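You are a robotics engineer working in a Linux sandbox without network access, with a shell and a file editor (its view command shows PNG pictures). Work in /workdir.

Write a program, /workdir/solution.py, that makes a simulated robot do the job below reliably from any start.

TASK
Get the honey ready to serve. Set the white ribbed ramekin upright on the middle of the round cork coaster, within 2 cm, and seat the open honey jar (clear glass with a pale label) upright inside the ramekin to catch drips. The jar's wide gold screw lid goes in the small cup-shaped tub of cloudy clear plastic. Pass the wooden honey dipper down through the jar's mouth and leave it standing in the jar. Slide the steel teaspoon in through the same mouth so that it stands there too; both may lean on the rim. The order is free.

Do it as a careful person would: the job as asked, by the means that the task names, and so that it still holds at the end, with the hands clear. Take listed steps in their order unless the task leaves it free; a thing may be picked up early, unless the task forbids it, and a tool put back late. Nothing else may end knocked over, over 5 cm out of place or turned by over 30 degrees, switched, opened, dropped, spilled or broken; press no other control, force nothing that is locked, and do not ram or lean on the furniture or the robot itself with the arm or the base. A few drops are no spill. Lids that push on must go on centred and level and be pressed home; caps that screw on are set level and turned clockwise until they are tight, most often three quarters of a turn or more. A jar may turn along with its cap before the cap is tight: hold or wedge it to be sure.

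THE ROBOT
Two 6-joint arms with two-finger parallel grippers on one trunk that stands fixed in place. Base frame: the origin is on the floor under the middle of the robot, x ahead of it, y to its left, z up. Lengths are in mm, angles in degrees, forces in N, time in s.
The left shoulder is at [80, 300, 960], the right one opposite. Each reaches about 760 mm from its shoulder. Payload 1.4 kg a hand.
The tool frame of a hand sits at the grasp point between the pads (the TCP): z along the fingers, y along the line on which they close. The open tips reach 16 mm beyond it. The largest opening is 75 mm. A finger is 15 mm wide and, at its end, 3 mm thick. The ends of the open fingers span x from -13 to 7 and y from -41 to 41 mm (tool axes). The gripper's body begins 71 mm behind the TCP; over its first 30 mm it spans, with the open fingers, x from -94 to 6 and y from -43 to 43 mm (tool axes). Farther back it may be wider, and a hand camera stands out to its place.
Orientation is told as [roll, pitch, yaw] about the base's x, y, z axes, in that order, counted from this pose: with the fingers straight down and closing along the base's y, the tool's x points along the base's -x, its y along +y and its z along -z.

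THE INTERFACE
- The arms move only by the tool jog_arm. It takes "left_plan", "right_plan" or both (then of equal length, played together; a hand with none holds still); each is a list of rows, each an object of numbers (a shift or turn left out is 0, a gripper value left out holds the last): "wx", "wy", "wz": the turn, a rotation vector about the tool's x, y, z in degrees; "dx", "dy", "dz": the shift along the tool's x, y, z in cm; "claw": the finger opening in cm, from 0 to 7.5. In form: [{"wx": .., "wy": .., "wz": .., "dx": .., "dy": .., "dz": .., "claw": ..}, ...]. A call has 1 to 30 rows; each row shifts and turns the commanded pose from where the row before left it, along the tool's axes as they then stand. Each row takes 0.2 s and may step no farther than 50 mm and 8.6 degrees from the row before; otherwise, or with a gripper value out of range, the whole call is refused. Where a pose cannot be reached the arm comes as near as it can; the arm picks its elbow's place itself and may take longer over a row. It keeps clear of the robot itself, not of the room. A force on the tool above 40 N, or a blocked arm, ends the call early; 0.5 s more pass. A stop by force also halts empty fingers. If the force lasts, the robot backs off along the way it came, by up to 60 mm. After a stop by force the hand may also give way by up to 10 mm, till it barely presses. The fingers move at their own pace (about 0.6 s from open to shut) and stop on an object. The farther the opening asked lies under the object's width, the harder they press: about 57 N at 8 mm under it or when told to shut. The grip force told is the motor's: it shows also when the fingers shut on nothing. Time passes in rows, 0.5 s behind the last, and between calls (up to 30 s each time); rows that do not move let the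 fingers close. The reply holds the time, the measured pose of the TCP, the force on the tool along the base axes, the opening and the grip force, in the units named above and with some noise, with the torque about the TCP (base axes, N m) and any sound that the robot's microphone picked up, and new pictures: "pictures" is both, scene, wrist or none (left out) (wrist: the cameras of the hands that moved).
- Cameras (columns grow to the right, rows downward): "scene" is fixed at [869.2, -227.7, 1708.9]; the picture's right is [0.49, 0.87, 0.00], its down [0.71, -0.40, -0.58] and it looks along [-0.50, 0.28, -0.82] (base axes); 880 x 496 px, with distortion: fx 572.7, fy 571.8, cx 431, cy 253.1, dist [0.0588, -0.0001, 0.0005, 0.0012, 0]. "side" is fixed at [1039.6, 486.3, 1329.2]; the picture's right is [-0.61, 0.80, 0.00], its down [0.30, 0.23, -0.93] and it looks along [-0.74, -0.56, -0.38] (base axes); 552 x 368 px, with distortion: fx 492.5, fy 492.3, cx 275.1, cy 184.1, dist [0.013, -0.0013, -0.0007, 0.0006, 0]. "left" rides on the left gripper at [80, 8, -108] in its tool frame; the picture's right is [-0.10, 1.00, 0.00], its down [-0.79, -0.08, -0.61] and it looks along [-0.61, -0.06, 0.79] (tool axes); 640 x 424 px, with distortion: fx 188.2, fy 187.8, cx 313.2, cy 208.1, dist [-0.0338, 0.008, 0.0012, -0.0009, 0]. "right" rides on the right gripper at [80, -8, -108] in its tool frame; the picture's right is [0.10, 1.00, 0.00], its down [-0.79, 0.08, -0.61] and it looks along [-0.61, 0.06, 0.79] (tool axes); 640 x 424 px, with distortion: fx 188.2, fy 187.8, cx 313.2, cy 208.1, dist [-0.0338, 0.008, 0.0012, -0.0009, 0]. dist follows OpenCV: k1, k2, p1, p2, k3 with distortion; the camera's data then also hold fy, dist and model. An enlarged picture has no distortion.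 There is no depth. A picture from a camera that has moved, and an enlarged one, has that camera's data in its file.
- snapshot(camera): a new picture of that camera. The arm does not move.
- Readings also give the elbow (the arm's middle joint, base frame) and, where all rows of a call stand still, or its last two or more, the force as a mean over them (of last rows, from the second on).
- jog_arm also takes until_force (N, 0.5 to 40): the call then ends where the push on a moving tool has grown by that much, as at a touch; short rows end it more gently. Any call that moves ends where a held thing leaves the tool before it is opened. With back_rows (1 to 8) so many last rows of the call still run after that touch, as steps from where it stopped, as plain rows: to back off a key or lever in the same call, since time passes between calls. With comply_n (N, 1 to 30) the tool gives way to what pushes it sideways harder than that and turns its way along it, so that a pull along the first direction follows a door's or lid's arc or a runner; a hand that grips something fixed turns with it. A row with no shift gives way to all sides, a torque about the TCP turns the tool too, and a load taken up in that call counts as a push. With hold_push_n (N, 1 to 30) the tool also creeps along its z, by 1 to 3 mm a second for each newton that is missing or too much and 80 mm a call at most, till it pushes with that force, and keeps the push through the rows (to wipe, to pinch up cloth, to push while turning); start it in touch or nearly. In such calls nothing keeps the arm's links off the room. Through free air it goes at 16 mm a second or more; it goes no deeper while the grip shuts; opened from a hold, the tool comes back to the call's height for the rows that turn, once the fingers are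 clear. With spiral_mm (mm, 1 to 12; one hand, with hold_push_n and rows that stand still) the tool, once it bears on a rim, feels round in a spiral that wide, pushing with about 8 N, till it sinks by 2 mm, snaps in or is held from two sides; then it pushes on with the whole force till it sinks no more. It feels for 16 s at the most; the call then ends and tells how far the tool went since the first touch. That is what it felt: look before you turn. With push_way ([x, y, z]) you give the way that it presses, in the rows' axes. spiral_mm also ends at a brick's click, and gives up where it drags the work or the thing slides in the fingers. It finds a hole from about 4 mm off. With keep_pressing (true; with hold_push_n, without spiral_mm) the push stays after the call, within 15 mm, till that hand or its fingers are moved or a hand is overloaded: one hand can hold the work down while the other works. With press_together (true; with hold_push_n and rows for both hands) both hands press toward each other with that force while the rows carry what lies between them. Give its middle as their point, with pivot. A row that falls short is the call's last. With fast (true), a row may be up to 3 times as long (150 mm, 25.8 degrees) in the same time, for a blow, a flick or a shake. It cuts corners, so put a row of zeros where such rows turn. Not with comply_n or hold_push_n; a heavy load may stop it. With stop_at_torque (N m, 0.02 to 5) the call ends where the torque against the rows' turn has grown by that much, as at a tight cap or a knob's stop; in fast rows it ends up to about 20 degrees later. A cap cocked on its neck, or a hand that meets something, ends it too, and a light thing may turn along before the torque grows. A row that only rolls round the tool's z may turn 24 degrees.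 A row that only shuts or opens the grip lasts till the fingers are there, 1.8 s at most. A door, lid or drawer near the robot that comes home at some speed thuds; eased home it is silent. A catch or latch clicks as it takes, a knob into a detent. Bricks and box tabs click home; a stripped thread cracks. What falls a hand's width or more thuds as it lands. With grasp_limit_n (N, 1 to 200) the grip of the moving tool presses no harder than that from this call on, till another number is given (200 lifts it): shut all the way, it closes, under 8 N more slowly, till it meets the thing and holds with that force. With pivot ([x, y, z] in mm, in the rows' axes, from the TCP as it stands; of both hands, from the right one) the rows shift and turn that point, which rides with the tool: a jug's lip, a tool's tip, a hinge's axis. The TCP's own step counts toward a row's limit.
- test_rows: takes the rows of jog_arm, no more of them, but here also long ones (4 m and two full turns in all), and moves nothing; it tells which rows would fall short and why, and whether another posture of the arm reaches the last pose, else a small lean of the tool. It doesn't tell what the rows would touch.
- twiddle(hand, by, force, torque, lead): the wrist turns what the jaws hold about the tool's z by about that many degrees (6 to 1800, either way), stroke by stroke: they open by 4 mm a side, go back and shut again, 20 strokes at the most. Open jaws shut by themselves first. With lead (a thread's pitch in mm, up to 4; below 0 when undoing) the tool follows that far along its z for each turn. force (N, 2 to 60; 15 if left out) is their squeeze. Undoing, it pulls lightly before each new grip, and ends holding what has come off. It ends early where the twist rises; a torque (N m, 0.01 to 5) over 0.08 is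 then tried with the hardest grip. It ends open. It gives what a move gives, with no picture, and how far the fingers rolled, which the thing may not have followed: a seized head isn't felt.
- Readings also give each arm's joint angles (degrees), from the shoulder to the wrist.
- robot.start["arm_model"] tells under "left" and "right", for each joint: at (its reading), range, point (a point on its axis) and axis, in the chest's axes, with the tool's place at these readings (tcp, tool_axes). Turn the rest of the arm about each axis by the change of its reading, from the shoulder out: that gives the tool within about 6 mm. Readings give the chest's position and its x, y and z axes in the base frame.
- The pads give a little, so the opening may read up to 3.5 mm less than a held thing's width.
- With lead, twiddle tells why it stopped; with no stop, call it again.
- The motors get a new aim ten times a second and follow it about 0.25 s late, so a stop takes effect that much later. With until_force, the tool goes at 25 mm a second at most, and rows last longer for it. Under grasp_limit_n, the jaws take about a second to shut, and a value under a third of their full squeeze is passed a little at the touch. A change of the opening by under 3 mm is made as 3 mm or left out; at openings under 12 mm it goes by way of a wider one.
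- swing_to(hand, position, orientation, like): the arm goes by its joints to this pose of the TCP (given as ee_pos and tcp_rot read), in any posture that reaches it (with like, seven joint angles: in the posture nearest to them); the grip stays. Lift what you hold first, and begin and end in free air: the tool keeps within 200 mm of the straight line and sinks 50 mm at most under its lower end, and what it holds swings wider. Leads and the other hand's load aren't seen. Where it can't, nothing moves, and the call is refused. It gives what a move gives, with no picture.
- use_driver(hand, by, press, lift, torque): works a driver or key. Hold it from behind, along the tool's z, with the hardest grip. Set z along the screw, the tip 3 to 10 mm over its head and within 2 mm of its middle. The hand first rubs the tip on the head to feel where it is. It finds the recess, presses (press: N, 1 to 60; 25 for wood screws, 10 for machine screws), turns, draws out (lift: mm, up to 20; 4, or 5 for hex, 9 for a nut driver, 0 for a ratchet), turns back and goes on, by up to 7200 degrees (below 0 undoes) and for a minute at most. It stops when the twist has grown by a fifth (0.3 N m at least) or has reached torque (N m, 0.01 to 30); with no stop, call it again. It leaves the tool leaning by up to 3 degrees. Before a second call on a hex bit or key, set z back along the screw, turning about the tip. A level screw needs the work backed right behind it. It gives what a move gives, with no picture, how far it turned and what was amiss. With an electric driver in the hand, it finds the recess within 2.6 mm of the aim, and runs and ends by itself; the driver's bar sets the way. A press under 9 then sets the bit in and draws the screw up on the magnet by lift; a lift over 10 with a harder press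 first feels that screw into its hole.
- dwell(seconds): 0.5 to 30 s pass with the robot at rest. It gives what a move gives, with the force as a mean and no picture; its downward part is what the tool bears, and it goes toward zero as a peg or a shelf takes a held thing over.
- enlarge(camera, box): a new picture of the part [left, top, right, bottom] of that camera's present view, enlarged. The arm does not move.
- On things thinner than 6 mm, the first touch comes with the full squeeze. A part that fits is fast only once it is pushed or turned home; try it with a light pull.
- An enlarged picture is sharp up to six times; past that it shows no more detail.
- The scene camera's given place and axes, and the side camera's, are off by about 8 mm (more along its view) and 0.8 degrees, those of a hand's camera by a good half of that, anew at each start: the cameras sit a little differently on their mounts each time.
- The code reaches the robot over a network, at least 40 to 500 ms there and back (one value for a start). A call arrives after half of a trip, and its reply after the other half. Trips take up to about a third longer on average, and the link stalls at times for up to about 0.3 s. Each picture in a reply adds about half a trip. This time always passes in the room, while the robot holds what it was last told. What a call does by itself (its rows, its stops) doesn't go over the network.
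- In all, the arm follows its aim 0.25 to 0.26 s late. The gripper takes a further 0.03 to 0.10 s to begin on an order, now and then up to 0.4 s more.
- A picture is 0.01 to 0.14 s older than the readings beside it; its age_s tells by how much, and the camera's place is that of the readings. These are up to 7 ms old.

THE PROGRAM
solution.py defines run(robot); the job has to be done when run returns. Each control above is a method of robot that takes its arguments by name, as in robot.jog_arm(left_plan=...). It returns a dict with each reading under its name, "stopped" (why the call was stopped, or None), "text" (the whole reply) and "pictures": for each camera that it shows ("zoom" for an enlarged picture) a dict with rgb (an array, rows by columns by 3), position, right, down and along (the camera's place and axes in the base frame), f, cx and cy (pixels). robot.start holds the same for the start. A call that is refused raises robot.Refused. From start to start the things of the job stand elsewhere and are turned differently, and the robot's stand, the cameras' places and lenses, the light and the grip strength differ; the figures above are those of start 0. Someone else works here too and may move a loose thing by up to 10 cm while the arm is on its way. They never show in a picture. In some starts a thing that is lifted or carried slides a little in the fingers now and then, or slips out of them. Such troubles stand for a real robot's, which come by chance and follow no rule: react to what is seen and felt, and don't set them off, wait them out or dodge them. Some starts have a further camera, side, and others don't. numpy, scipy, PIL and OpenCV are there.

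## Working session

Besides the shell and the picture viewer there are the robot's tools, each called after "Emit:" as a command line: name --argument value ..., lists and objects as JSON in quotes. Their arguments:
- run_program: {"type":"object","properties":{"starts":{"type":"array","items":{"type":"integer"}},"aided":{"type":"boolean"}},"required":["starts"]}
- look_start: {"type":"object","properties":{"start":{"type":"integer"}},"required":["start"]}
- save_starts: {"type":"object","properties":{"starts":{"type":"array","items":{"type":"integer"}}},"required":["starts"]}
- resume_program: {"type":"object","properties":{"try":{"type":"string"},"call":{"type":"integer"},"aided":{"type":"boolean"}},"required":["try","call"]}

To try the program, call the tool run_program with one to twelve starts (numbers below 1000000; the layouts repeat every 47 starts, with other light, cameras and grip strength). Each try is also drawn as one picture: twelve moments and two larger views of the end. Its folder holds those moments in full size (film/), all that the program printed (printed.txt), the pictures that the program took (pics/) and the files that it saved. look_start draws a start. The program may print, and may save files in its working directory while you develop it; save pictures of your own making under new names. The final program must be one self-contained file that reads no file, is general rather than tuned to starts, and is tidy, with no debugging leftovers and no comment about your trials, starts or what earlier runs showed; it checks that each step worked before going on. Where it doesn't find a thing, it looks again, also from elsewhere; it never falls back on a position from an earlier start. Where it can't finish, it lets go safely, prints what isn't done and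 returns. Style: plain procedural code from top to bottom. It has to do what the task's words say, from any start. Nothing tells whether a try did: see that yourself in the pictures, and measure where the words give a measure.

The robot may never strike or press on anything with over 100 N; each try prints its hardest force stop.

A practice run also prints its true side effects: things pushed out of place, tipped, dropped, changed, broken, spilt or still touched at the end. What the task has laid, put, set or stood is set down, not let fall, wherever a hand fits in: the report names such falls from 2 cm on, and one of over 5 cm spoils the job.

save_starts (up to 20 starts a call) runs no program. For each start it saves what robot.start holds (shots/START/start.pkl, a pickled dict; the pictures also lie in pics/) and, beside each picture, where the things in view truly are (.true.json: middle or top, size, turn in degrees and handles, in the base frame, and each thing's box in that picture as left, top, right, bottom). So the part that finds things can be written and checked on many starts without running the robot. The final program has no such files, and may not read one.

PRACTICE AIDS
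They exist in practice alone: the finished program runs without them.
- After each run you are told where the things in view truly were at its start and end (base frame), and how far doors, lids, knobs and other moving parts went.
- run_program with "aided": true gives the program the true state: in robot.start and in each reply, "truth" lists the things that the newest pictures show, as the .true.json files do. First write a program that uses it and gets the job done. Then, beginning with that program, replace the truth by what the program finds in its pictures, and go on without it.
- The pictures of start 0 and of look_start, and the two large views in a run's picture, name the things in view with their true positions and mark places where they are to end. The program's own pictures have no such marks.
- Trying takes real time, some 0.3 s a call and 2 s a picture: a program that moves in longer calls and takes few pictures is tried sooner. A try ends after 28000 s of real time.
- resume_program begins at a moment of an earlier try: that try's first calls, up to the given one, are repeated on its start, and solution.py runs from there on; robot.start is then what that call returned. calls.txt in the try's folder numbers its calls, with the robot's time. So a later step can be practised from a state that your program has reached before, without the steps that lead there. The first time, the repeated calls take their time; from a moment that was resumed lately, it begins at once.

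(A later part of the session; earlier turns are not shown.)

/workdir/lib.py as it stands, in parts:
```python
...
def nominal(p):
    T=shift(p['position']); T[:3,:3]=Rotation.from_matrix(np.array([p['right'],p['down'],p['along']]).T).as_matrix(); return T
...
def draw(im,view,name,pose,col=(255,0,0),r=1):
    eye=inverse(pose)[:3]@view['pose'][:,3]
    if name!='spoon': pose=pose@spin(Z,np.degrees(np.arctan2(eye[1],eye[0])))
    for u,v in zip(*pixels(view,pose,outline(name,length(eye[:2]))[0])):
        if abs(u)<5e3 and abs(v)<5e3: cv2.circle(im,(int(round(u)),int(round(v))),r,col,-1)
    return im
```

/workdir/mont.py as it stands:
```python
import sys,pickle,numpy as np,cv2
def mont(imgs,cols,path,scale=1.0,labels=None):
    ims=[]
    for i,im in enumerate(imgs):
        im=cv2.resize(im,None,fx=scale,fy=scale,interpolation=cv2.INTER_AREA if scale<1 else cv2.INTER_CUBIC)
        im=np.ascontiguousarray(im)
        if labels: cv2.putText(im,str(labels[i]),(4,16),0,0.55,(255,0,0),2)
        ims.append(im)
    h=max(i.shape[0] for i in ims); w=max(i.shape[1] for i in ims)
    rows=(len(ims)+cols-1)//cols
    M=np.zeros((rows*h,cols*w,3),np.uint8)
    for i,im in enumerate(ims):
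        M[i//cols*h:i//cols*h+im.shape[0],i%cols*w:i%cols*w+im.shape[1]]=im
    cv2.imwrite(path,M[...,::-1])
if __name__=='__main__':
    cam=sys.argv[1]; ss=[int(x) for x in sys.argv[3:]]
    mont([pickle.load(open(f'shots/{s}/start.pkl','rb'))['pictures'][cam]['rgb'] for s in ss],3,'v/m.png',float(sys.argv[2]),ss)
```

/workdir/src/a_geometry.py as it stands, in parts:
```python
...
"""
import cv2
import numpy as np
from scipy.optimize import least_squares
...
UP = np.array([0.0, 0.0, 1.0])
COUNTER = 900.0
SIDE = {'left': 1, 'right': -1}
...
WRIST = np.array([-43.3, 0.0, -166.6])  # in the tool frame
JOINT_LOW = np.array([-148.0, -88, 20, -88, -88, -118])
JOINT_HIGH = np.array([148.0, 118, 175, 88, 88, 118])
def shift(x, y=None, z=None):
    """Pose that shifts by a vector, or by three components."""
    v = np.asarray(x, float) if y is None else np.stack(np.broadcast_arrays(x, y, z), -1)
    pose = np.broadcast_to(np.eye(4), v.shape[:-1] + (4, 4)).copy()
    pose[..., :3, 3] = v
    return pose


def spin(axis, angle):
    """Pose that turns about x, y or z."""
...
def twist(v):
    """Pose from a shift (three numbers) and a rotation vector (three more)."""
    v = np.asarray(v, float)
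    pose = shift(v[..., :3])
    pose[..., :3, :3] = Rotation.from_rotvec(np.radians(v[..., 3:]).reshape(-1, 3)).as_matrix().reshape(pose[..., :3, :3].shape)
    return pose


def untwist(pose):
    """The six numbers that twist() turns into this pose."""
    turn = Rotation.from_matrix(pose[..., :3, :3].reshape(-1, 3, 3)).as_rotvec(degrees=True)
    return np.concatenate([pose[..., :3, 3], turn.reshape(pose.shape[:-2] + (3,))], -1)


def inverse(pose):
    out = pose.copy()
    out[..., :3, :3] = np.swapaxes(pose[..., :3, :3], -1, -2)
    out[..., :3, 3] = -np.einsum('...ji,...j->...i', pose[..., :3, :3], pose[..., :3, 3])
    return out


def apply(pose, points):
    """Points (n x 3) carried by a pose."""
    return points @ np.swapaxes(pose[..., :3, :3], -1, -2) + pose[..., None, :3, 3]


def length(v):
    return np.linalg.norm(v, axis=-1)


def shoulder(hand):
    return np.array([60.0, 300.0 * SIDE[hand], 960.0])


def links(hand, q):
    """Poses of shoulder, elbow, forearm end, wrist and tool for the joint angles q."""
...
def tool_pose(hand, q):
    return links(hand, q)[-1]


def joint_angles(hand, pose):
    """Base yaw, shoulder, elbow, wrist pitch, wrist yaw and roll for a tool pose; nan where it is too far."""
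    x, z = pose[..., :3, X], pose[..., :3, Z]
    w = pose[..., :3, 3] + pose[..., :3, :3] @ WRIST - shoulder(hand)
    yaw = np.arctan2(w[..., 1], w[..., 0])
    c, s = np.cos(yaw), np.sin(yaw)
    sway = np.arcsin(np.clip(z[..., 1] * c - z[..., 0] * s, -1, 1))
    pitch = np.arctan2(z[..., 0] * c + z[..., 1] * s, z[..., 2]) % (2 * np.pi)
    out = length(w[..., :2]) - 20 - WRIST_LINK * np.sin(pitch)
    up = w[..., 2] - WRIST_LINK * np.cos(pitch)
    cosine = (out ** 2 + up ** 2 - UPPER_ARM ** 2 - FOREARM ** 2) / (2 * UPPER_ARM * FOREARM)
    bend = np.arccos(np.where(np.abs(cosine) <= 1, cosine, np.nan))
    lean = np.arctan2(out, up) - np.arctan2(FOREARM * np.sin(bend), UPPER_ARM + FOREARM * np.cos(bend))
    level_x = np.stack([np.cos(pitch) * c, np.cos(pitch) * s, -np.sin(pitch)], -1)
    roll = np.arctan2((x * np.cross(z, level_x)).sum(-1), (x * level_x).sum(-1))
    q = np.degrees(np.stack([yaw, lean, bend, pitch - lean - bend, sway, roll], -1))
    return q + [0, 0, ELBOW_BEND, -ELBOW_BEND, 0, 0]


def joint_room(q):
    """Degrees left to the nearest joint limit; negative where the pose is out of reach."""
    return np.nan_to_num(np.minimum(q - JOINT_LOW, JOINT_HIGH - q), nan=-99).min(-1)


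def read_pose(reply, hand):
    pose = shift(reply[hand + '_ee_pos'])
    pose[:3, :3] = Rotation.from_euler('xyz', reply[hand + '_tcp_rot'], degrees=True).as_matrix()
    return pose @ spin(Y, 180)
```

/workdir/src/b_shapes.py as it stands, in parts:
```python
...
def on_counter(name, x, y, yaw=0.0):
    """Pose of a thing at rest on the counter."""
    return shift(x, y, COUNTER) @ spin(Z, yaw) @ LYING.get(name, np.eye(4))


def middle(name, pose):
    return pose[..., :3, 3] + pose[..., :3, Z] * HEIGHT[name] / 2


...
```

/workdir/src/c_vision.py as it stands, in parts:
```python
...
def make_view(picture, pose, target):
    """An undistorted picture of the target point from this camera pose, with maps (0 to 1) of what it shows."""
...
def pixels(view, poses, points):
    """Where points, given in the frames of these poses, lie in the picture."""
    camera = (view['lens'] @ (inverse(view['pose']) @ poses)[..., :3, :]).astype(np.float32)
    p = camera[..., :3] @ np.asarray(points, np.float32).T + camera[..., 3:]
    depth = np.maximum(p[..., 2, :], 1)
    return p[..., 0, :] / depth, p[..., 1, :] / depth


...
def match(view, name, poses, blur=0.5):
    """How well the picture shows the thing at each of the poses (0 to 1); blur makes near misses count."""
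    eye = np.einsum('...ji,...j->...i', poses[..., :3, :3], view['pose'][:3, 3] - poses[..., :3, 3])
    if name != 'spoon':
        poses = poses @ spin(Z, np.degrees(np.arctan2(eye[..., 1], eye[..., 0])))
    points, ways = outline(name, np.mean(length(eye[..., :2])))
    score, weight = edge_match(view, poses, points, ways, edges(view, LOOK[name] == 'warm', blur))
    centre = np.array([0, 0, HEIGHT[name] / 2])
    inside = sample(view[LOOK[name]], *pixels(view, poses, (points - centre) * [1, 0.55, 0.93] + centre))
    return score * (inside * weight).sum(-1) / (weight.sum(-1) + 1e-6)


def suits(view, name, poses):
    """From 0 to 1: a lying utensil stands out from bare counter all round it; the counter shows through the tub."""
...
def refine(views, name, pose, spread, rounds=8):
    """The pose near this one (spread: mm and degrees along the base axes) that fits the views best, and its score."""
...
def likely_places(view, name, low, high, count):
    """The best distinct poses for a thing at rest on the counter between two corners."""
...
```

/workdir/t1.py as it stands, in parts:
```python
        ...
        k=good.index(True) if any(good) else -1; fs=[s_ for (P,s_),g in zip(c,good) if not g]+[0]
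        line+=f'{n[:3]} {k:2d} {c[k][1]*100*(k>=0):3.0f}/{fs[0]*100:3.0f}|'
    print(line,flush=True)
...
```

View /workdir/v/m.png

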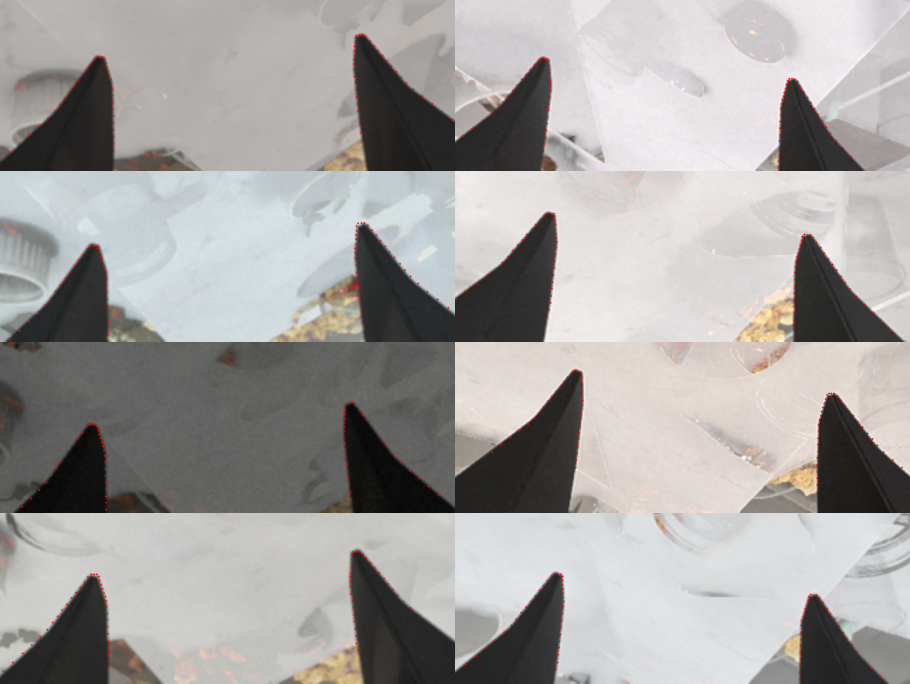

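```bash
cd /workdir && python - <<'EOF'
s=open('src/a_geometry.py').read()
s=s.replace("JOINT_LOW = np.array([-148.0, -88, 20, -88, -88, -118])","JOINT_LOW = np.array([-148.0, -88, 26, -88, -88, -118])")
s=s.replace("for a tool pose; nan where it is too far.","for a tool pose (too far: a straight elbow).")
s=s.replace("np.arccos(np.where(np.abs(cosine) <= 1, cosine, np.nan))","np.arccos(np.clip(cosine, -1, 1))")
s=s.replace("np.nan_to_num(np.minimum(q - JOINT_LOW, JOINT_HIGH - q), nan=-99).min(-1)","np.minimum(q - JOINT_LOW, JOINT_HIGH - q).min(-1)")
s=s.replace("import cv2\n","from types import SimpleNamespace\n\nimport cv2\n")
s+='''

def hand_pose(yaw, tilt):
    """Orientation of a hand whose fingers lean from straight down toward the heading yaw, camera below."""
    return spin(Z, yaw) @ spin(Y, 180 - np.asarray(tilt))


def heading(v):
    return np.degrees(np.arctan2(v[..., 1], v[..., 0]))


def angle_between(a, b):
    return np.degrees(np.arctan2(length(np.cross(a, b)), (a * b).sum(-1)))
'''
open('src/a_geometry.py','w').write(s)
s=open('src/c_vision.py').read()
s=s.replace("spin(Z, np.degrees(np.arctan2(eye[..., 1], eye[..., 0])))","spin(Z, heading(eye))")
open('src/c_vision.py','w').write(s)
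EOF
cat > src/d_room.py <<'EOF'


# ---------------------------------------------------------------- keeping clear

# A hand is a set of balls (x, y, z, radius) in the tool frame; a thing is a set of cylinders (radius, from, to).
FINGER = np.array([(2, 1.5, 12, 4), (-5, 1.5, 12, 4), (1, 2.5, 2, 5), (-12, 2.5, 2, 5), (0, 4, -11, 6), (-20, 4, -11, 6),
                   (-2, 7, -26, 8), (-30, 7, -26, 8), (-5, 10, -42, 11), (-42, 8, -42, 10), (-6, 12, -58, 12), (-62, 10, -60, 11)])
BODY = np.array([(x, y, -82, 17) for x in (-10, -44, -78) for y in (-28, 0, 28)]
                + [(-44, 0, -115, 31), (-44, 0, -150, 31), (-44, 0, -185, 38), (15, 0, -115, 14), (50, 0, -118, 14),
                   (91, -8, -124, 19), (91, 8, -124, 19)], float)
SOLIDS = {name: [(RADIUS[name], 0, HEIGHT[name])] for name in HEIGHT}
SOLIDS.update(jar=[(35, 0, 72), (28, 72, 96)], dipper=[(4.5, -70, 30), (12, 30, 70)], spoon=[(6, -70, 25), (13, 25, 70)])


def hand_balls(opening):
    finger = FINGER + [0, opening / 2, 0, 0]
    return np.concatenate([finger, finger * [1, -1, 1, 1], BODY])


def thing_balls(name, pose):
    """Balls along a thing's surface."""
    if name in UTENSILS:
        balls = np.array([(0, 0, z, 4 if z < 30 else 10) for z in range(-66, 61, 14)], float)
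    else:
        balls = np.array([(r * np.cos(a), r * np.sin(a), z, 0) for r, low, high in SOLIDS[name]
                          for z in np.linspace(low, high, 2 + (high - low) // 40) for a in np.arange(12) * np.pi / 6])
    return np.concatenate([apply(pose, balls[:, :3]), balls[:, 3:]], 1)


def clearance(job, poses, balls, skip=()):
    """Least gap between balls carried by each pose and the things, or the counter, other than those to skip."""
    points = apply(poses.astype(np.float32), balls[:, :3].astype(np.float32))
    gap = np.full(points.shape[:-1], 200.0) if 'counter' in skip else points[..., 2] - COUNTER
    for name, pose in job.places.items():
        if name not in skip:
            p = apply(inverse(pose).astype(np.float32), points.reshape(-1, 3)).reshape(points.shape)
            out = np.hypot(p[..., 0], p[..., 1])
            for r, low, high in SOLIDS[name]:
                a, b = out - r, np.abs(p[..., 2] - (low + high) / 2) - (high - low) / 2
                gap = np.minimum(gap, np.hypot(np.maximum(a, 0), np.maximum(b, 0)) + np.minimum(np.maximum(a, b), 0))
    return (gap - balls[:, 3]).min(-1)


def route(job, hand, start, goal):
    """Waypoints (joint angles) between two postures: up and inward as far as it takes to stay clear."""
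    balls, skip = hand_balls(job.reply[hand + '_width']), ()
    if job.held:
        balls, skip = np.concatenate([balls, thing_balls(job.held, job.in_hand)]), (job.held,)

    def detours(q):
        pose = tool_pose(hand, q)
        inward = (shoulder(hand) - pose[:3, 3]) * [1, 1, 0]
        steps = [inward / length(inward) * a + UP * b for a in (0, 35, 80, 150) for b in (0, 30, 60, 100, 150)]
        options = joint_angles(hand, shift(steps) @ pose)
        return np.concatenate([[q], options[1:][joint_room(options[1:]) > 2]])

    def cost(a, b, count):
        poses = tool_pose(hand, np.linspace(*np.broadcast_arrays(a, b), count))
        steps = length(np.diff(poses[..., :3, 3], axis=0))
        gap = clearance(job, poses, balls, skip)[1:]
        return (steps * (1 + np.maximum(40 - gap, 0) ** 2 / 100 + 200 * (gap < 3))).sum(0)

    first, last = detours(start), detours(goal)
    total = cost(start, first, 10)[:, None] + cost(first[:, None], last, 22) + cost(last, goal, 10)
    i, j = np.unravel_index(total.argmin(), total.shape)
    return [first[i]] * int(i > 0) + [last[j]] * int(j > 0) + [goal]
EOF
cat > src/e_motion.py <<'EOF'


# ---------------------------------------------------------------- moving the arms

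FRICTION = np.array([0.12, 0.55, 0.1, 0.2, 0.2, 0.2])  # how far each joint trails its command
PARKED = {hand: np.array([20.0 * side, -50, 125, 45, 0, 0]) for hand, side in SIDE.items()}


class Mishap(Exception):
    """A step did not go as planned."""


def posture(job, hand):
    """The arm's true joint angles, as far as they are known."""
    return joint_angles(hand, read_pose(job.reply, hand)) + job.joint_error[hand]


def tool(job, hand):
    return tool_pose(hand, posture(job, hand))


def restart_command(job, hand):
    """Takes the arm's command to lie where the arm is."""
    pose = read_pose(job.reply, hand)
    job.arm[hand] = SimpleNamespace(command=pose, aim=joint_angles(hand, pose), lead=np.zeros(6), trim=np.zeros(3))


def jog(job, hand, rows, **options):
    job.reply = job.robot.jog_arm(**{hand + '_plan': rows}, **options)
    trouble = job.reply['stopped'] or ('out of reach' if 'out of reach' in job.reply['text'] else None)
    if trouble:
        restart_command(job, hand)
        raise Mishap(f'the {hand} arm stopped: {trouble}')


def drive(job, hand, path):
    """Plays a path of true joint angles, leading each joint by its friction."""
    arm = job.arm[hand]
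    poses = [arm.command]
    for q in path - job.joint_error[hand]:
        arm.lead = np.clip(arm.lead + 3 * (q - arm.aim), -FRICTION, FRICTION)
        arm.aim = q
        poses.append(tool_pose(hand, q + arm.lead))
    poses = np.array(poses)
    arm.command = poses[-1]
    steps = untwist(inverse(poses[:-1]) @ poses[1:]) / [10, 10, 10, 1, 1, 1]
    rows = [dict(zip(('dx', 'dy', 'dz', 'wx', 'wy', 'wz'), map(float, step))) for step in steps]
    for i in range(0, len(rows), 30):
        jog(job, hand, rows[i:i + 30])


def row_count(poses, step):
    """Rows that a finely sampled path needs at that many millimetres a row."""
    moves = untwist(inverse(poses[:-1]) @ poses[1:])
    return int(len(moves) * max(length(moves[:, :3]).max() / step, length(moves[:, 3:]).max() / (step / 5))) + 1


def swing(job, hand, goal):
    """Goes to a posture by a route that is clear of the things."""
    path = [job.arm[hand].aim + job.joint_error[hand]]
    for q in route(job, hand, path[0], goal):
        count = row_count(tool_pose(hand, np.linspace(path[-1], q, 20)), 20 if job.held else 30)
        path += [*np.linspace(path[-1], q, count + 1)[1:], q]
    drive(job, hand, np.array(path[1:]))


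def glide(job, hand, goal, step=10):
    """Goes straight toward a tool pose, once."""
    arm = job.arm[hand]
    start = tool_pose(hand, arm.aim + job.joint_error[hand])
    move = untwist(inverse(start) @ shift(arm.trim) @ goal)
    count = row_count(twist(np.linspace(0, move, 3)), step)
    path = joint_angles(hand, start @ twist(np.linspace(0, move, count + 1)[1:]))
    if joint_room(path).min() < -2:
        raise Mishap(f'the {hand} arm cannot reach there')
    drive(job, hand, path)


def shortfall(job, hand, goal, point):
    """How far a point of the tool frame still is from where the goal pose puts it."""
    return (goal - tool(job, hand))[:3] @ [*point, 1]


def settle(job, hand, goal, within=1.5, point=(0, 0, 0), tries=5):
    """Goes straight to a tool pose and trims the command till the point has arrived."""
    glide(job, hand, goal)
    for _ in range(tries):
        miss = shortfall(job, hand, goal, point)
        if length(miss * [1, 1, 0.7]) < within:
            return
        job.arm[hand].trim += np.clip(0.7 * miss, -6, 6)
        glide(job, hand, goal)


def travel(job, hand, goal, within=4.0, point=(0, 0, 0)):
    swing(job, hand, joint_angles(hand, shift(job.arm[hand].trim) @ goal))
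    settle(job, hand, goal, within, point)


def touch_down(job, hand, goal, height, point=(0, 0, 0), way=UP):
    """Comes down to a tool pose from that height, till something bears the hand. Returns the height there."""
    arm = job.arm[hand]
    free = shortfall(job, hand, shift(way * height) @ goal, point)[2]
    while height > -14:
        height -= np.clip(height - 6, 3, 8)
        aim = shift(way * height) @ goal
        glide(job, hand, aim, 6)
        miss = shortfall(job, hand, aim, point)
        if miss[2] - free < -5:
            break
        free += 0.2 * (miss[2] - free)
        arm.trim[:2] += np.clip(0.5 * miss[:2], -2, 2)
    return height - miss[2]


def set_fingers(job, hand, opening, force=200):
    jog(job, hand, [{'claw': opening / 10}, {'dx': 0.0}], grasp_limit_n=force)
    return job.reply[hand + '_width']


def park(job, hand):
    job.arm[hand].trim[:] = 0
    swing(job, hand, PARKED[hand])
EOF
cat > src/f_seeing.py <<'EOF'


# ---------------------------------------------------------------- cameras and their calibration

FINGERTIPS = np.array([0.0, 0.0, 10.0])


def stated_pose(picture):
    pose = shift(picture['position'])
    pose[:3, :3] = Rotation.from_matrix(np.array([picture['right'], picture['down'], picture['along']]).T).as_matrix()
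    return pose


def camera_pose(job, camera, q=None):
    """Where a camera truly is, as far as that is known; a hand's camera for the joint readings q."""
    error = twist(job.camera_error[camera])
    if camera not in SIDE:
        return job.mount[camera] @ error
    q = posture(job, camera) if q is None else q + job.joint_error[camera]
    return tool_pose(camera, q) @ shift(FINGERTIPS) @ error @ shift(-FINGERTIPS) @ job.mount[camera]


def take_view(job, camera, points, box=None):
    """An enlarged picture round these points, with the arms masked out; None if they are out of the camera's view."""
    whole = job.robot.start['pictures'][camera]
    size = np.array(whole['rgb'].shape[1::-1])
    if box is None:
        lens = np.array([[whole['f'], 0, whole['cx']], [0, whole['f'], whole['cy']], [0, 0, 1]])
        corners = np.clip(np.transpose(pixels({'lens': lens, 'pose': camera_pose(job, camera)}, np.eye(4), points)), 0, size)
        if np.ptp(corners, axis=0).min() < 12:
            return None
        half = np.maximum(np.ptp(corners, axis=0), size / 6) / 2
        centre = np.clip((corners.min(0) + corners.max(0)) / 2, half, size - half)
        box = [*(centre - half), *(centre + half)]
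    picture = job.robot.enlarge(camera=camera, box=[int(v) for v in box])['pictures']['zoom']
    q = joint_angles(camera, stated_pose(picture) @ inverse(job.mount[camera])) if camera in SIDE else None
    view = make_view(picture, camera_pose(job, camera, q), np.mean(points, axis=0))
    view.update(camera=camera, q=q)
    for hand in SIDE:
        *joints, pose = links(hand, posture(job, hand))
        balls = hand_balls(job.reply[hand + '_width'])
        hide(view, apply(pose, balls[:, :3]), balls[:, 3], np.mean(points, axis=0))
        if hand != camera:
            for a, b in zip(joints, joints[1:]):
                hide(view, np.linspace(a[:3, 3], b[:3, 3], 9), np.full(9, 42), np.mean(points, axis=0))
    return view


def hide(view, centres, radii, target):
    """Leaves out of the matching what lies behind these balls."""
    depth = (centres - view['pose'][:3, 3]) @ view['pose'][:3, Z]
    for u, v, z, r in zip(*pixels(view, np.eye(4), centres), depth, radii):
        if 2 * r < z < length(target - view['pose'][:3, 3]) + 30:
            cv2.circle(view['clear'], (int(u), int(v)), int(r * view['lens'][0, 0] / z), 0.0, -1)


def surroundings(name, pose, margin):
    """Points that span a thing and a margin round it."""
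    points = thing_balls(name, pose)[:, :3]
    return np.concatenate([points + margin * step for step in np.concatenate([np.eye(3), -np.eye(3)]) * [1, 1, 0.5]])


def note_sighting(job, view, name, pose):
    """Keeps where a camera saw a thing at rest, for the calibration."""
    if name not in job.mark:
        job.mark[name] = len(job.marks)
        job.marks.append(middle(name, job.places[name]))
    seen = inverse(view['pose'])[:3] @ [*middle(name, pose), 1]
    job.sightings.append((view['camera'], view['q'], job.mark[name], seen))


def calibrate(job):
    """Fits the joints' and cameras' errors and the things' places to all sightings; the latest count the most."""
    cameras = list(job.mount)
    sizes = [[0.4, 0.4, 1.0, 0.5, 0.5, 0.5] if camera in SIDE else [8, 8, 14, 0.8, 0.8, 0.8] for camera in cameras]
    usual = [[*job.finger_shift[camera], 0, 0, 0] if camera in SIDE else [0] * 6 for camera in cameras]
    marks = np.array(job.marks)
    groups = []
    for camera in cameras:
        mine = [sighting[1:] for sighting in job.sightings if sighting[0] == camera]
        if mine:
            q, index, seen = (np.array(column) for column in zip(*mine))
            elsewhere = np.minimum(length(q - q[-1]) / 20, 1.5) if camera in SIDE else 0
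            groups.append((camera, q, index, seen, 0.6 + elsewhere + 0.001 * length(seen)))

    def misfit(v):
        job.joint_error = dict(zip(SIDE, v[:12].reshape(2, 6)))
        errors = v[12:12 + 6 * len(cameras)].reshape(-1, 6)
        job.camera_error = dict(zip(cameras, errors))
        marks[:, :2] = v[12 + 6 * len(cameras):].reshape(-1, 2)
        out = [v[:12] / 2.0, ((errors - usual) / sizes).ravel()]
        for camera, q, index, seen, size in groups:
            miss = apply(inverse(camera_pose(job, camera, q)), marks[index, None])[:, 0] - seen
            ray = seen / length(seen)[:, None]
            along = (miss * ray).sum(1, keepdims=True)
            miss = (miss - along * ray) / size[:, None] + ray * along / (0.04 * length(seen)[:, None])
            excess = (miss ** 2).sum(1, keepdims=True) / 4 + 1e-9
            out.append((miss * np.sqrt(np.log1p(excess) / excess)).ravel())  # a false sighting counts for little
        return np.concatenate(out)

    start = np.concatenate([*job.joint_error.values(), *job.camera_error.values(), marks[:, :2].ravel()])
    misfit(least_squares(misfit, start, x_scale='jac', ftol=1e-4, max_nfev=40).x)
    job.marks = list(marks)
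    for name, index in job.mark.items():
        job.places[name][:2, 3] += (marks[index] - middle(name, job.places[name]))[:2]
EOF
cat > exp.py <<'EOF'
import pickle
def run(robot):
    job = SimpleNamespace(robot=robot, reply=robot.start, arm={}, places={}, held=None, joint_error={h: np.zeros(6) for h in SIDE})
    pics=robot.start['pictures']
    job.mount={c:(inverse(read_pose(robot.start,c)) if c in SIDE else np.eye(4))@stated_pose(p) for c,p in pics.items()}
    job.camera_error={c:np.zeros(6) for c in pics}
    for h in SIDE:
        restart_command(job,h); T=tool(job,h); glide(job,h,shift(-35,0,max(1000-T[2,3],0))@T,25); park(job,h)
    D={'truth':robot.start['truth'],'pics':[],'hand':[],'mount':job.mount}
    area=np.array([(x,y,z) for x in (330,800) for y in (-430,480) for z in (900,990)],float)
    real=robot.enlarge
    class R:
        start=robot.start; jog_arm=robot.jog_arm
        def enlarge(**k):
            r=real(**k); D['pics'].append((tag,k['camera'],r['pictures']['zoom'],r.get('truth'))); return r
    job.robot=R
    TN={'ramekin':'ramekin','coaster':'coaster','jar':'honey jar','lid':'lid','tub':'clear plastic tub','dipper':'honey dipper','spoon':'teaspoon'}
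    tag='all'
    for c in ('scene','side'):
        take_view(job,c,area)
    tr=[o for p in D['pics'] for o in (p[3] or [])]+robot.start['truth']
    for n in TN:
        o=[o for o in tr if o['name']==TN[n] and 'centre' in o and 'size' in o][0]; job.places[n]=on_counter(n,*o['centre'][:2],o['yaw'])
    D['places']=job.places
    for n in ('tub','jar','spoon'):
        tag=n
        for c in ('scene','side'): take_view(job,c,surroundings(n,job.places[n],60))
    tag='hand'
    c=np.mean([job.places[n][:3,3] for n in ('ramekin','coaster','jar','lid')],0)
    for h in SIDE:
        for yaw,tilt,roll,d in ((0,45,0,240),(-15,45,-55,200),(15,55,55,220)):
            T=shift(c)@hand_pose(heading(c-shoulder(h))+yaw,tilt)@spin(Z,roll)@shift(-35,0,-d); q=joint_angles(h,T)
            print(h,q.round(),joint_room(q).round(),clearance(job,T,hand_balls(75)).round())
            if joint_room(q)<3: continue
            swing(job,h,q); take_view(job,h,[c],[150,20,480,238])
        park(job,h)
    pickle.dump(D,open('d.pkl','wb'))
EOF
cat src/*.py exp.py > solution.py
```

```text
(no output)
```

Emit:
run_program --starts '[14,23,24,26,29,39,43,46]' --aided true

```text
start 14: the program ran to its end; ended at 44 s after 26 calls; force stops 0; side effects: none; picture: runs/015_start14/film.png
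truly, at the start (base frame, mm): ramekin middle [616.0, -202.0, 923.0], turned 86.0 degrees; coaster middle [623.0, -46.0, 903.0], turned -96.0 degrees; honey jar middle [449.0, -25.0, 948.0], turned -93.0 degrees; lid middle [460.0, 110.0, 907.0], turned -90.0 degrees; clear plastic tub middle [601.0, 214.0, 936.0], turned -18.0 degrees; honey dipper middle [445.0, -129.0, 912.0], turned 158.0 degrees; honey jar top [449.0, -25.0, 904.0], turned -93.0 degrees; teaspoon middle [495.0, 275.0, 907.0], turned -103.0 degrees; parsley sprig middle [662.0, -378.0, 909.0], turned 94.0 degrees; parsley sprig middle [712.0, -335.0, 909.0], turned 86.0 degrees
truly, at the end (base frame, mm): ramekin middle [616.0, -202.0, 923.0], turned 86.0 degrees; coaster middle [623.0, -46.0, 903.0], turned -96.0 degrees; honey jar middle [449.0, -25.0, 948.0], turned -93.0 degrees; lid middle [460.0, 110.0, 907.0], turned -90.0 degrees; clear plastic tub middle [601.0, 214.0, 936.0], turned -18.0 degrees; honey dipper middle [445.0, -129.0, 912.0], turned 158.0 degrees; honey jar top [449.0, -25.0, 904.0], turned -93.0 degrees; teaspoon middle [495.0, 275.0, 907.0], turned -103.0 degrees; parsley sprig middle [662.0, -378.0, 909.0], turned 94.0 degrees
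left [-36.   9.  78.  48.   0.   0.] 40.0 89.0
left [-18.  19.  77.  45. -22. -31.] 43.0 80.0
left [-59.   5. 102.  24.  30.  31.] 58.0 65.0
right [29. -1. 88. 48.  0. -0.] 40.0 94.0
right [ 48.   9.  88.  43. -24. -29.] 45.0 40.0
right [  2.  -3. 110.  26.  33.  28.] 55.0 105.0

start 23: the program ran to its end; ended at 44 s after 26 calls; force stops 0; side effects: none; picture: runs/015_start23/film.png
truly, at the start (base frame, mm): ramekin middle [593.0, -157.0, 923.0], turned -162.0 degrees; coaster middle [623.0, -28.0, 903.0], turned 88.0 degrees; honey jar middle [467.0, -2.0, 948.0], turned 104.0 degrees; lid middle [460.0, 110.0, 907.0], turned -90.0 degrees; clear plastic tub middle [597.0, 173.0, 936.0], turned -18.0 degrees; honey dipper middle [399.0, -195.0, 912.0], turned 88.0 degrees; honey jar top [467.0, -2.0, 904.0], turned 104.0 degrees; teaspoon middle [603.0, 319.0, 907.0], turned -83.0 degrees; parsley sprig middle [662.0, -378.0, 909.0], turned 94.0 degrees
truly, at the end (base frame, mm): ramekin middle [593.0, -157.0, 923.0], turned -162.0 degrees; coaster middle [623.0, -28.0, 903.0], turned 88.0 degrees; honey jar middle [467.0, -2.0, 948.0], turned 104.0 degrees; lid middle [460.0, 110.0, 907.0], turned -90.0 degrees; clear plastic tub middle [597.0, 173.0, 936.0], turned -18.0 degrees; honey dipper middle [399.0, -195.0, 912.0], turned 88.0 degrees; honey jar top [467.0, -2.0, 904.0], turned 104.0 degrees; teaspoon middle [603.0, 319.0, 907.0], turned -83.0 degrees; parsley sprig middle [662.0, -378.0, 909.0], turned 94.0 degrees
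left [-34.   6.  81.  48.   0.  -0.] 40.0 95.0
left [-16.  16.  80.  44. -23. -30.] 44.0 75.0
left [-58.   2. 105.  25.  31.  30.] 57.0 74.0
right [31.  1. 86. 48.  0. -0.] 40.0 103.0
right [ 50.  11.  86.  43. -23. -29.] 45.0 57.0
right [  5.  -2. 109.  25.  32.  29.] 56.0 94.0

start 24: the program ran to its end; ended at 43 s after 26 calls; force stops 0; side effects: none; picture: runs/015_start24/film.png
truly, at the start (base frame, mm): ramekin middle [536.0, -196.0, 923.0], turned -70.0 degrees; coaster middle [576.0, -55.0, 903.0], turned -76.0 degrees; honey jar middle [446.0, -19.0, 948.0], turned -107.0 degrees; lid middle [460.0, 110.0, 907.0], turned -90.0 degrees; clear plastic tub middle [581.0, 74.0, 936.0], turned 3.0 degrees; honey dipper middle [412.0, -211.0, 912.0], turned 118.0 degrees; honey jar top [446.0, -19.0, 904.0], turned -107.0 degrees; teaspoon middle [614.0, 195.0, 907.0], turned 94.0 degrees; parsley sprig middle [662.0, -378.0, 909.0], turned 94.0 degrees; parsley sprig middle [712.0, -335.0, 909.0], turned 86.0 degrees
truly, at the end (base frame, mm): ramekin middle [536.0, -196.0, 923.0], turned -70.0 degrees; coaster middle [576.0, -55.0, 903.0], turned -76.0 degrees; honey jar middle [446.0, -19.0, 948.0], turned -107.0 degrees; lid middle [460.0, 110.0, 907.0], turned -90.0 degrees; clear plastic tub middle [581.0, 74.0, 936.0], turned 3.0 degrees; honey dipper middle [412.0, -211.0, 912.0], turned 118.0 degrees; honey jar top [446.0, -19.0, 904.0], turned -107.0 degrees; teaspoon middle [614.0, 195.0, 907.0], turned 94.0 degrees; parsley sprig middle [662.0, -378.0, 909.0], turned 94.0 degrees
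left [-37.   3.  84.  48.   0.  -0.] 40.0 99.0
left [-19.  13.  84.  43. -23. -30.] 45.0 75.0
left [-62.  -0. 107.  25.  32.  29.] 56.0 79.0
right [30. -7. 94. 48.  0. -0.] 40.0 109.0
right [ 52.   4.  94.  43. -25. -28.] 45.0 66.0
right [  2.  -9. 115.  28.  34.  26.] 54.0 86.0

start 26: the program ran to its end; ended at 45 s after 26 calls; force stops 0; side effects: none; picture: runs/015_start26/film.png
truly, at the start (base frame, mm): ramekin middle [635.0, -176.0, 923.0], turned -162.0 degrees; coaster middle [691.0, 72.0, 903.0], turned 78.0 degrees; honey jar middle [519.0, -1.0, 948.0], turned 8.0 degrees; lid middle [560.0, 110.0, 907.0], turned -90.0 degrees; clear plastic tub middle [726.0, 244.0, 936.0], turned 82.0 degrees; honey dipper middle [514.0, -241.0, 912.0], turned 72.0 degrees; honey jar top [519.0, -1.0, 904.0], turned 8.0 degrees; teaspoon middle [522.0, 287.0, 907.0], turned 86.0 degrees; parsley sprig middle [762.0, -378.0, 909.0], turned 94.0 degrees; parsley sprig middle [812.0, -335.0, 909.0], turned 86.0 degrees
truly, at the end (base frame, mm): ramekin middle [635.0, -176.0, 923.0], turned -162.0 degrees; coaster middle [691.0, 72.0, 903.0], turned 78.0 degrees; honey jar middle [519.0, -1.0, 948.0], turned 8.0 degrees; lid middle [560.0, 110.0, 907.0], turned -90.0 degrees; clear plastic tub middle [726.0, 244.0, 936.0], turned 82.0 degrees; honey dipper middle [514.0, -241.0, 912.0], turned 72.0 degrees; honey jar top [519.0, -1.0, 904.0], turned 8.0 degrees; teaspoon middle [522.0, 287.0, 907.0], turned 86.0 degrees
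left [-29.  17.  68.  50.   0.  -0.] 38.0 93.0
left [-13.  26.  66.  47. -22. -32.] 40.0 82.0
left [-50.  11.  95.  24.  29.  32.] 59.0 70.0
right [29. 17. 68. 50.  0. -0.] 38.0 92.0
right [ 45.  27.  65.  47. -21. -32.] 39.0 46.0
right [ 8. 12. 95. 25. 29. 32.] 59.0 86.0

start 29: the program ran to its end; ended at 44 s after 26 calls; force stops 0; side effects: none; picture: runs/015_start29/film.png
truly, at the start (base frame, mm): ramekin middle [595.0, -249.0, 923.0], turned -156.0 degrees; coaster middle [604.0, -29.0, 903.0], turned -16.0 degrees; honey jar middle [443.0, -36.0, 948.0], turned 94.0 degrees; lid middle [460.0, 60.0, 907.0], turned -90.0 degrees; clear plastic tub middle [619.0, 147.0, 936.0], turned -15.0 degrees; honey dipper middle [534.0, -129.0, 912.0], turned -7.0 degrees; honey jar top [443.0, -36.0, 904.0], turned 94.0 degrees; teaspoon middle [497.0, 333.0, 907.0], turned -114.0 degrees; parsley sprig middle [662.0, -428.0, 909.0], turned 94.0 degrees; parsley sprig middle [712.0, -385.0, 909.0], turned 86.0 degrees
truly, at the end (base frame, mm): ramekin middle [595.0, -249.0, 923.0], turned -156.0 degrees; coaster middle [604.0, -29.0, 903.0], turned -16.0 degrees; honey jar middle [443.0, -36.0, 948.0], turned 94.0 degrees; lid middle [460.0, 60.0, 907.0], turned -90.0 degrees; clear plastic tub middle [619.0, 147.0, 936.0], turned -15.0 degrees; honey dipper middle [534.0, -129.0, 912.0], turned -7.0 degrees; honey jar top [443.0, -36.0, 904.0], turned 94.0 degrees; teaspoon middle [497.0, 333.0, 907.0], turned -114.0 degrees; parsley sprig middle [662.0, -428.0, 909.0], turned 94.0 degrees
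left [-38.  10.  77.  49.   0.   0.] 39.0 89.0
left [-21.  20.  75.  45. -22. -31.] 43.0 75.0
left [-61.   6. 101.  24.  30.  31.] 58.0 66.0
right [27. -5. 92. 48.  0.  0.] 40.0 99.0
right [ 48.   5.  93.  43. -24. -28.] 45.0 44.0
right [ -1.  -7. 114.  27.  34.  27.] 54.0 105.0

start 39: the program ran to its end; ended at 41 s after 26 calls; force stops 0; side effects: none; picture: runs/015_start39/film.png
truly, at the start (base frame, mm): ramekin middle [612.0, -199.0, 923.0], turned -50.0 degrees; coaster middle [614.0, -9.0, 903.0], turned 164.0 degrees; honey jar middle [450.0, 0.0, 948.0], turned -76.0 degrees; lid middle [460.0, 110.0, 907.0], turned -90.0 degrees; clear plastic tub middle [555.0, 150.0, 936.0], turned -174.0 degrees; honey dipper middle [432.0, -293.0, 912.0], turned -149.0 degrees; honey jar top [450.0, 0.0, 904.0], turned -76.0 degrees; teaspoon middle [498.0, 302.0, 907.0], turned -46.0 degrees; parsley sprig middle [662.0, -378.0, 909.0], turned 94.0 degrees; parsley sprig middle [712.0, -335.0, 909.0], turned 86.0 degrees
truly, at the end (base frame, mm): ramekin middle [612.0, -199.0, 923.0], turned -50.0 degrees; coaster middle [614.0, -9.0, 903.0], turned 164.0 degrees; honey jar middle [450.0, 0.0, 948.0], turned -76.0 degrees; lid middle [460.0, 110.0, 907.0], turned -90.0 degrees; clear plastic tub middle [555.0, 150.0, 936.0], turned -174.0 degrees; honey dipper middle [432.0, -293.0, 912.0], turned -149.0 degrees; honey jar top [450.0, 0.0, 904.0], turned -76.0 degrees; teaspoon middle [498.0, 302.0, 907.0], turned -46.0 degrees; parsley sprig middle [662.0, -378.0, 909.0], turned 94.0 degrees
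left [-34.   6.  81.  48.   0.  -0.] 40.0 89.0
left [-16.  16.  80.  44. -23. -30.] 44.0 64.0
left [-58.   3. 105.  25.  31.  30.] 57.0 66.0
right [30.  0. 87. 48. -0.  0.] 40.0 99.0
right [ 49.  10.  87.  43. -23. -29.] 45.0 44.0
right [  4.  -2. 110.  26.  32.  29.] 56.0 105.0

start 43: the program ran to its end; ended at 42 s after 26 calls; force stops 0; side effects: none; picture: runs/015_start43/film.png
truly, at the start (base frame, mm): ramekin middle [592.0, -270.0, 923.0], turned -71.0 degrees; coaster middle [600.0, -86.0, 903.0], turned -84.0 degrees; honey jar middle [482.0, -24.0, 948.0], turned -167.0 degrees; lid middle [460.0, 60.0, 907.0], turned -90.0 degrees; clear plastic tub middle [627.0, 126.0, 936.0], turned 128.0 degrees; honey dipper middle [433.0, -318.0, 912.0], turned 175.0 degrees; honey jar top [482.0, -24.0, 904.0], turned -167.0 degrees; teaspoon middle [439.0, 249.0, 907.0], turned -101.0 degrees; parsley sprig middle [662.0, -428.0, 909.0], turned 94.0 degrees; parsley sprig middle [712.0, -385.0, 909.0], turned 86.0 degrees
truly, at the end (base frame, mm): ramekin middle [592.0, -270.0, 923.0], turned -71.0 degrees; coaster middle [600.0, -86.0, 903.0], turned -84.0 degrees; honey jar middle [432.0, -100.0, 948.0], turned -164.0 degrees; lid middle [460.0, 60.0, 907.0], turned -90.0 degrees; clear plastic tub middle [627.0, 126.0, 936.0], turned 128.0 degrees; honey dipper middle [433.0, -318.0, 912.0], turned 175.0 degrees; honey jar top [432.0, -100.0, 904.0], turned -164.0 degrees; teaspoon middle [439.0, 249.0, 907.0], turned -101.0 degrees; parsley sprig middle [662.0, -428.0, 909.0], turned 94.0 degrees
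left [-39.  14.  72.  49.   0.  -0.] 39.0 93.0
left [-22.  24.  70.  46. -22. -31.] 42.0 62.0
left [-61.   9.  98.  24.  29.  32.] 59.0 79.0
right [25. -5. 92. 48.  0. -0.] 40.0 123.0
right [ 46.   5.  93.  43. -24. -28.] 45.0 73.0
right [ -3.  -7. 114.  27.  34.  27.] 54.0 105.0

start 46: the program ran to its end; ended at 46 s after 26 calls; force stops 0; side effects: none; picture: runs/015_start46/film.png
truly, at the start (base frame, mm): ramekin middle [589.0, -272.0, 923.0], turned -85.0 degrees; coaster middle [593.0, -92.0, 903.0], turned 6.0 degrees; honey jar middle [481.0, -98.0, 948.0], turned -80.0 degrees; lid middle [460.0, 60.0, 907.0], turned -90.0 degrees; clear plastic tub middle [597.0, 43.0, 936.0], turned -10.0 degrees; honey dipper middle [433.0, -214.0, 912.0], turned 51.0 degrees; honey jar top [481.0, -98.0, 904.0], turned -80.0 degrees; teaspoon middle [596.0, 168.0, 907.0], turned 116.0 degrees; parsley sprig middle [662.0, -428.0, 909.0], turned 94.0 degrees; parsley sprig middle [712.0, -385.0, 909.0], turned 86.0 degrees
truly, at the end (base frame, mm): ramekin middle [589.0, -272.0, 923.0], turned -85.0 degrees; coaster middle [593.0, -92.0, 903.0], turned 6.0 degrees; honey jar middle [481.0, -98.0, 948.0], turned -80.0 degrees; lid middle [460.0, 60.0, 907.0], turned -90.0 degrees; clear plastic tub middle [597.0, 43.0, 936.0], turned -10.0 degrees; honey dipper middle [433.0, -214.0, 912.0], turned 51.0 degrees; honey jar top [481.0, -98.0, 904.0], turned -80.0 degrees; teaspoon middle [596.0, 168.0, 907.0], turned 116.0 degrees; parsley sprig middle [662.0, -428.0, 909.0], turned 94.0 degrees
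left [-40.  17.  68.  50.   0.  -0.] 38.0 109.0
left [-24.  26.  66.  47. -22. -32.] 40.0 79.0
left [-62.  11.  95.  24.  29.  32.] 59.0 90.0
right [23. -8. 94. 48. -0. -0.] 40.0 107.0
right [ 44.   3.  95.  43. -25. -27.] 45.0 72.0
right [ -6.  -9. 115.  28.  35.  26.] 53.0 94.0
```

```bash
cd /workdir
cat > t5.py <<'EOF'
from lib import *
ims=[]
for f in sorted(glob.glob('runs/015_*/d.pkl')):
    D=pickle.load(open(f,'rb'))
    for tag,cam,p,_ in D['pics']:
        if tag!='all': continue
        v=make_view(p,nominal(p),[550,0,900]); line=f'{f[14:16]} {cam[:4]} {v["scale"]:.2f} '; got=[]
        for n in ('coaster','lid','dipper','ramekin','jar','spoon','tub'):
            T=D['places'][n]
            c=[refine([v],n,P,[2,2,0,0,0,2],5) for P in likely_places(v,n,(330,-480),(830,520),6)]; c=[(P,x*suits(v,n,P)) for P,x in c if all(length(P[:2,3]-o[:2,3])>50 for o in got)]; c.sort(key=lambda c:-c[1]); got+=[c[0][0]]
            good=[length(P[:3,3]-T[:3,3])<55 and P[:3,Z]@T[:3,Z]>.9 for P,_ in c]
            k=good.index(True) if any(good) else -1; fs=[s_ for (P,s_),g in zip(c,good) if not g]+[0]
            line+=f'{n[:3]} {k:2d} {c[k][1]*100*(k>=0):3.0f}/{fs[0]*100:3.0f}|'
        for tag,cam2,p2,_ in D['pics']:
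            if cam2==cam and tag in TN:
                T=D['places'][tag]; v=make_view(p2,nominal(p2),T[:3,3]); c=[refine([v],tag,P,[2,2,0,0,0,2],5) for P in likely_places(v,tag,T[:2,3]-55,T[:2,3]+55,3)]
                line+=f' {tag} '+','.join(f'{x*100:.0f}' for P,x in c)
                if tag=='tub': ims.append(draw(p2['rgb'].copy(),v,tag,c[0][0]))
        print(line,flush=True)
mont([cv2.resize(i,(330,200),interpolation=cv2.INTER_AREA) for i in ims],4,'v/m.png')
EOF
python t5.py
```

```text
14 scen 0.61 coa  0  98/ 28|lid  0  77/ 38|dip  0  94/ 13|ram  0  62/ 39|jar  0  69/ 42|spo  0  85/ 42|tub  0  51/ 44| tub 72,21,49 jar 73,32,30 spoon 90,49,33
14 side 0.54 coa  0  95/ 26|lid  0  78/ 39|dip -1   0/ 15|ram  0  38/ 36|jar  0  38/ 28|spo  0  60/ 51|tub  0  45/ 28| tub 56,39,27 jar 60,42,34 spoon 83,47,51
23 scen 0.83 coa  0  95/ 46|lid  0  78/ 28|dip  0  89/  7|ram  0  80/ 42|jar  0  62/ 34|spo  0  81/ 43|tub  0  58/  0| tub 81,34,40 jar 69,26,22 spoon 81,23,48
23 side 0.63 coa  0  63/ 39|lid  0  75/ 42|dip  0  34/ 16|ram  0  73/ 46|jar  0  50/ 32|spo  0  79/ 33|tub  0  59/  0| tub 71,35,25 jar 68,34,20 spoon 84,38,31
24 scen 0.60 coa  0  91/ 35|lid  0  79/ 45|dip  0  98/ 13|ram  0  69/ 42|jar  0  62/ 42|spo  0  82/ 40|tub  1  39/ 40| tub 63,34,10 jar 71,26,20 spoon 82,35,43
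24 side 0.57 coa  0  91/ 47|lid  0  86/ 36|dip  0  39/ 11|ram  0  74/ 32|jar  0  44/ 27|spo  0  80/ 31|tub  0  29/ 27| tub 42,23,21 jar 60,27,18 spoon 82,34,49
26 scen 0.80 coa  0  98/ 20|lid  0  78/ 14|dip  0  93/  5|ram  0  75/ 50|jar  0  65/ 41|spo  0  74/ 21|tub  0  63/ 38| tub 73,32,30 jar 73,23,18 spoon 85,51,41
26 side 0.60 coa  0  88/ 14|lid  0  82/  0|dip  0  84/  6|ram  0  80/ 36|jar  0  40/ 39|spo  0  79/ 35|tub  0  57/ 28| tub 70,31,28 jar 52,48,19 spoon 84,57,29
29 scen 0.76 coa  0  94/ 39|lid  0  43/ 38|dip  0  90/  5|ram  0  83/ 36|jar  0  51/ 27|spo  0  82/  0|tub  0  47/ 33| tub 67,37,29 jar 52,24,20 spoon 82,55,24
29 side 0.60 coa  0  67/ 50|lid  0  72/ 39|dip  0  89/ 10|ram  0  72/ 43|jar  0  54/ 36|spo  0  54/ 47|tub  0  51/ 29| tub 55,25,19 jar 64,23,20 spoon 80,46,43
39 scen 0.66 coa  0  96/ 37|lid  0  43/ 40|dip  0  96/  8|ram  0  70/ 47|jar  0  53/ 32|spo  0  71/ 30|tub  0  54/ 40| tub 71,38,37 jar 61,26,39 spoon 83,43,65
39 side 0.66 coa  0  93/ 53|lid  0  79/ 47|dip  0  77/ 23|ram  0  79/ 46|jar  0  56/ 33|spo  0  60/ 24|tub  0  47/ 38| tub 70,27,26 jar 64,33,21 spoon 69,45,40
43 scen 0.61 coa  0  92/ 38|lid  0  67/ 44|dip  0  87/ 10|ram  0  65/ 42|jar  0  71/ 31|spo  0  82/ 16|tub  0  57/ 45| tub 86,26,20 jar 70,28,18 spoon 84,39,32
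43 side 0.60 coa  0  95/ 44|lid  0  86/ 35|dip  0  26/ 24|ram  0  79/ 38|jar  0  55/ 29|spo  0  84/ 39|tub  0  69/ 28| tub 74,30,22 jar 66,28,31 spoon 81,54,49
46 scen 0.60 coa  0  95/ 26|lid  0  76/ 23|dip  0  92/ 21|ram  0  76/ 40|jar  0  61/ 35|spo  0  86/ 34|tub  0  36/ 33| tub 54,50,19 jar 69,24,19 spoon 83,45,48
46 side 0.65 coa  0  94/ 60|lid  1  46/ 53|dip  0  58/ 27|ram  0  72/ 42|jar  0  47/ 34|spo  0  62/ 46|tub  0  47/ 23| tub 57,24,30 jar 52,25,24 spoon 71,38,36
```

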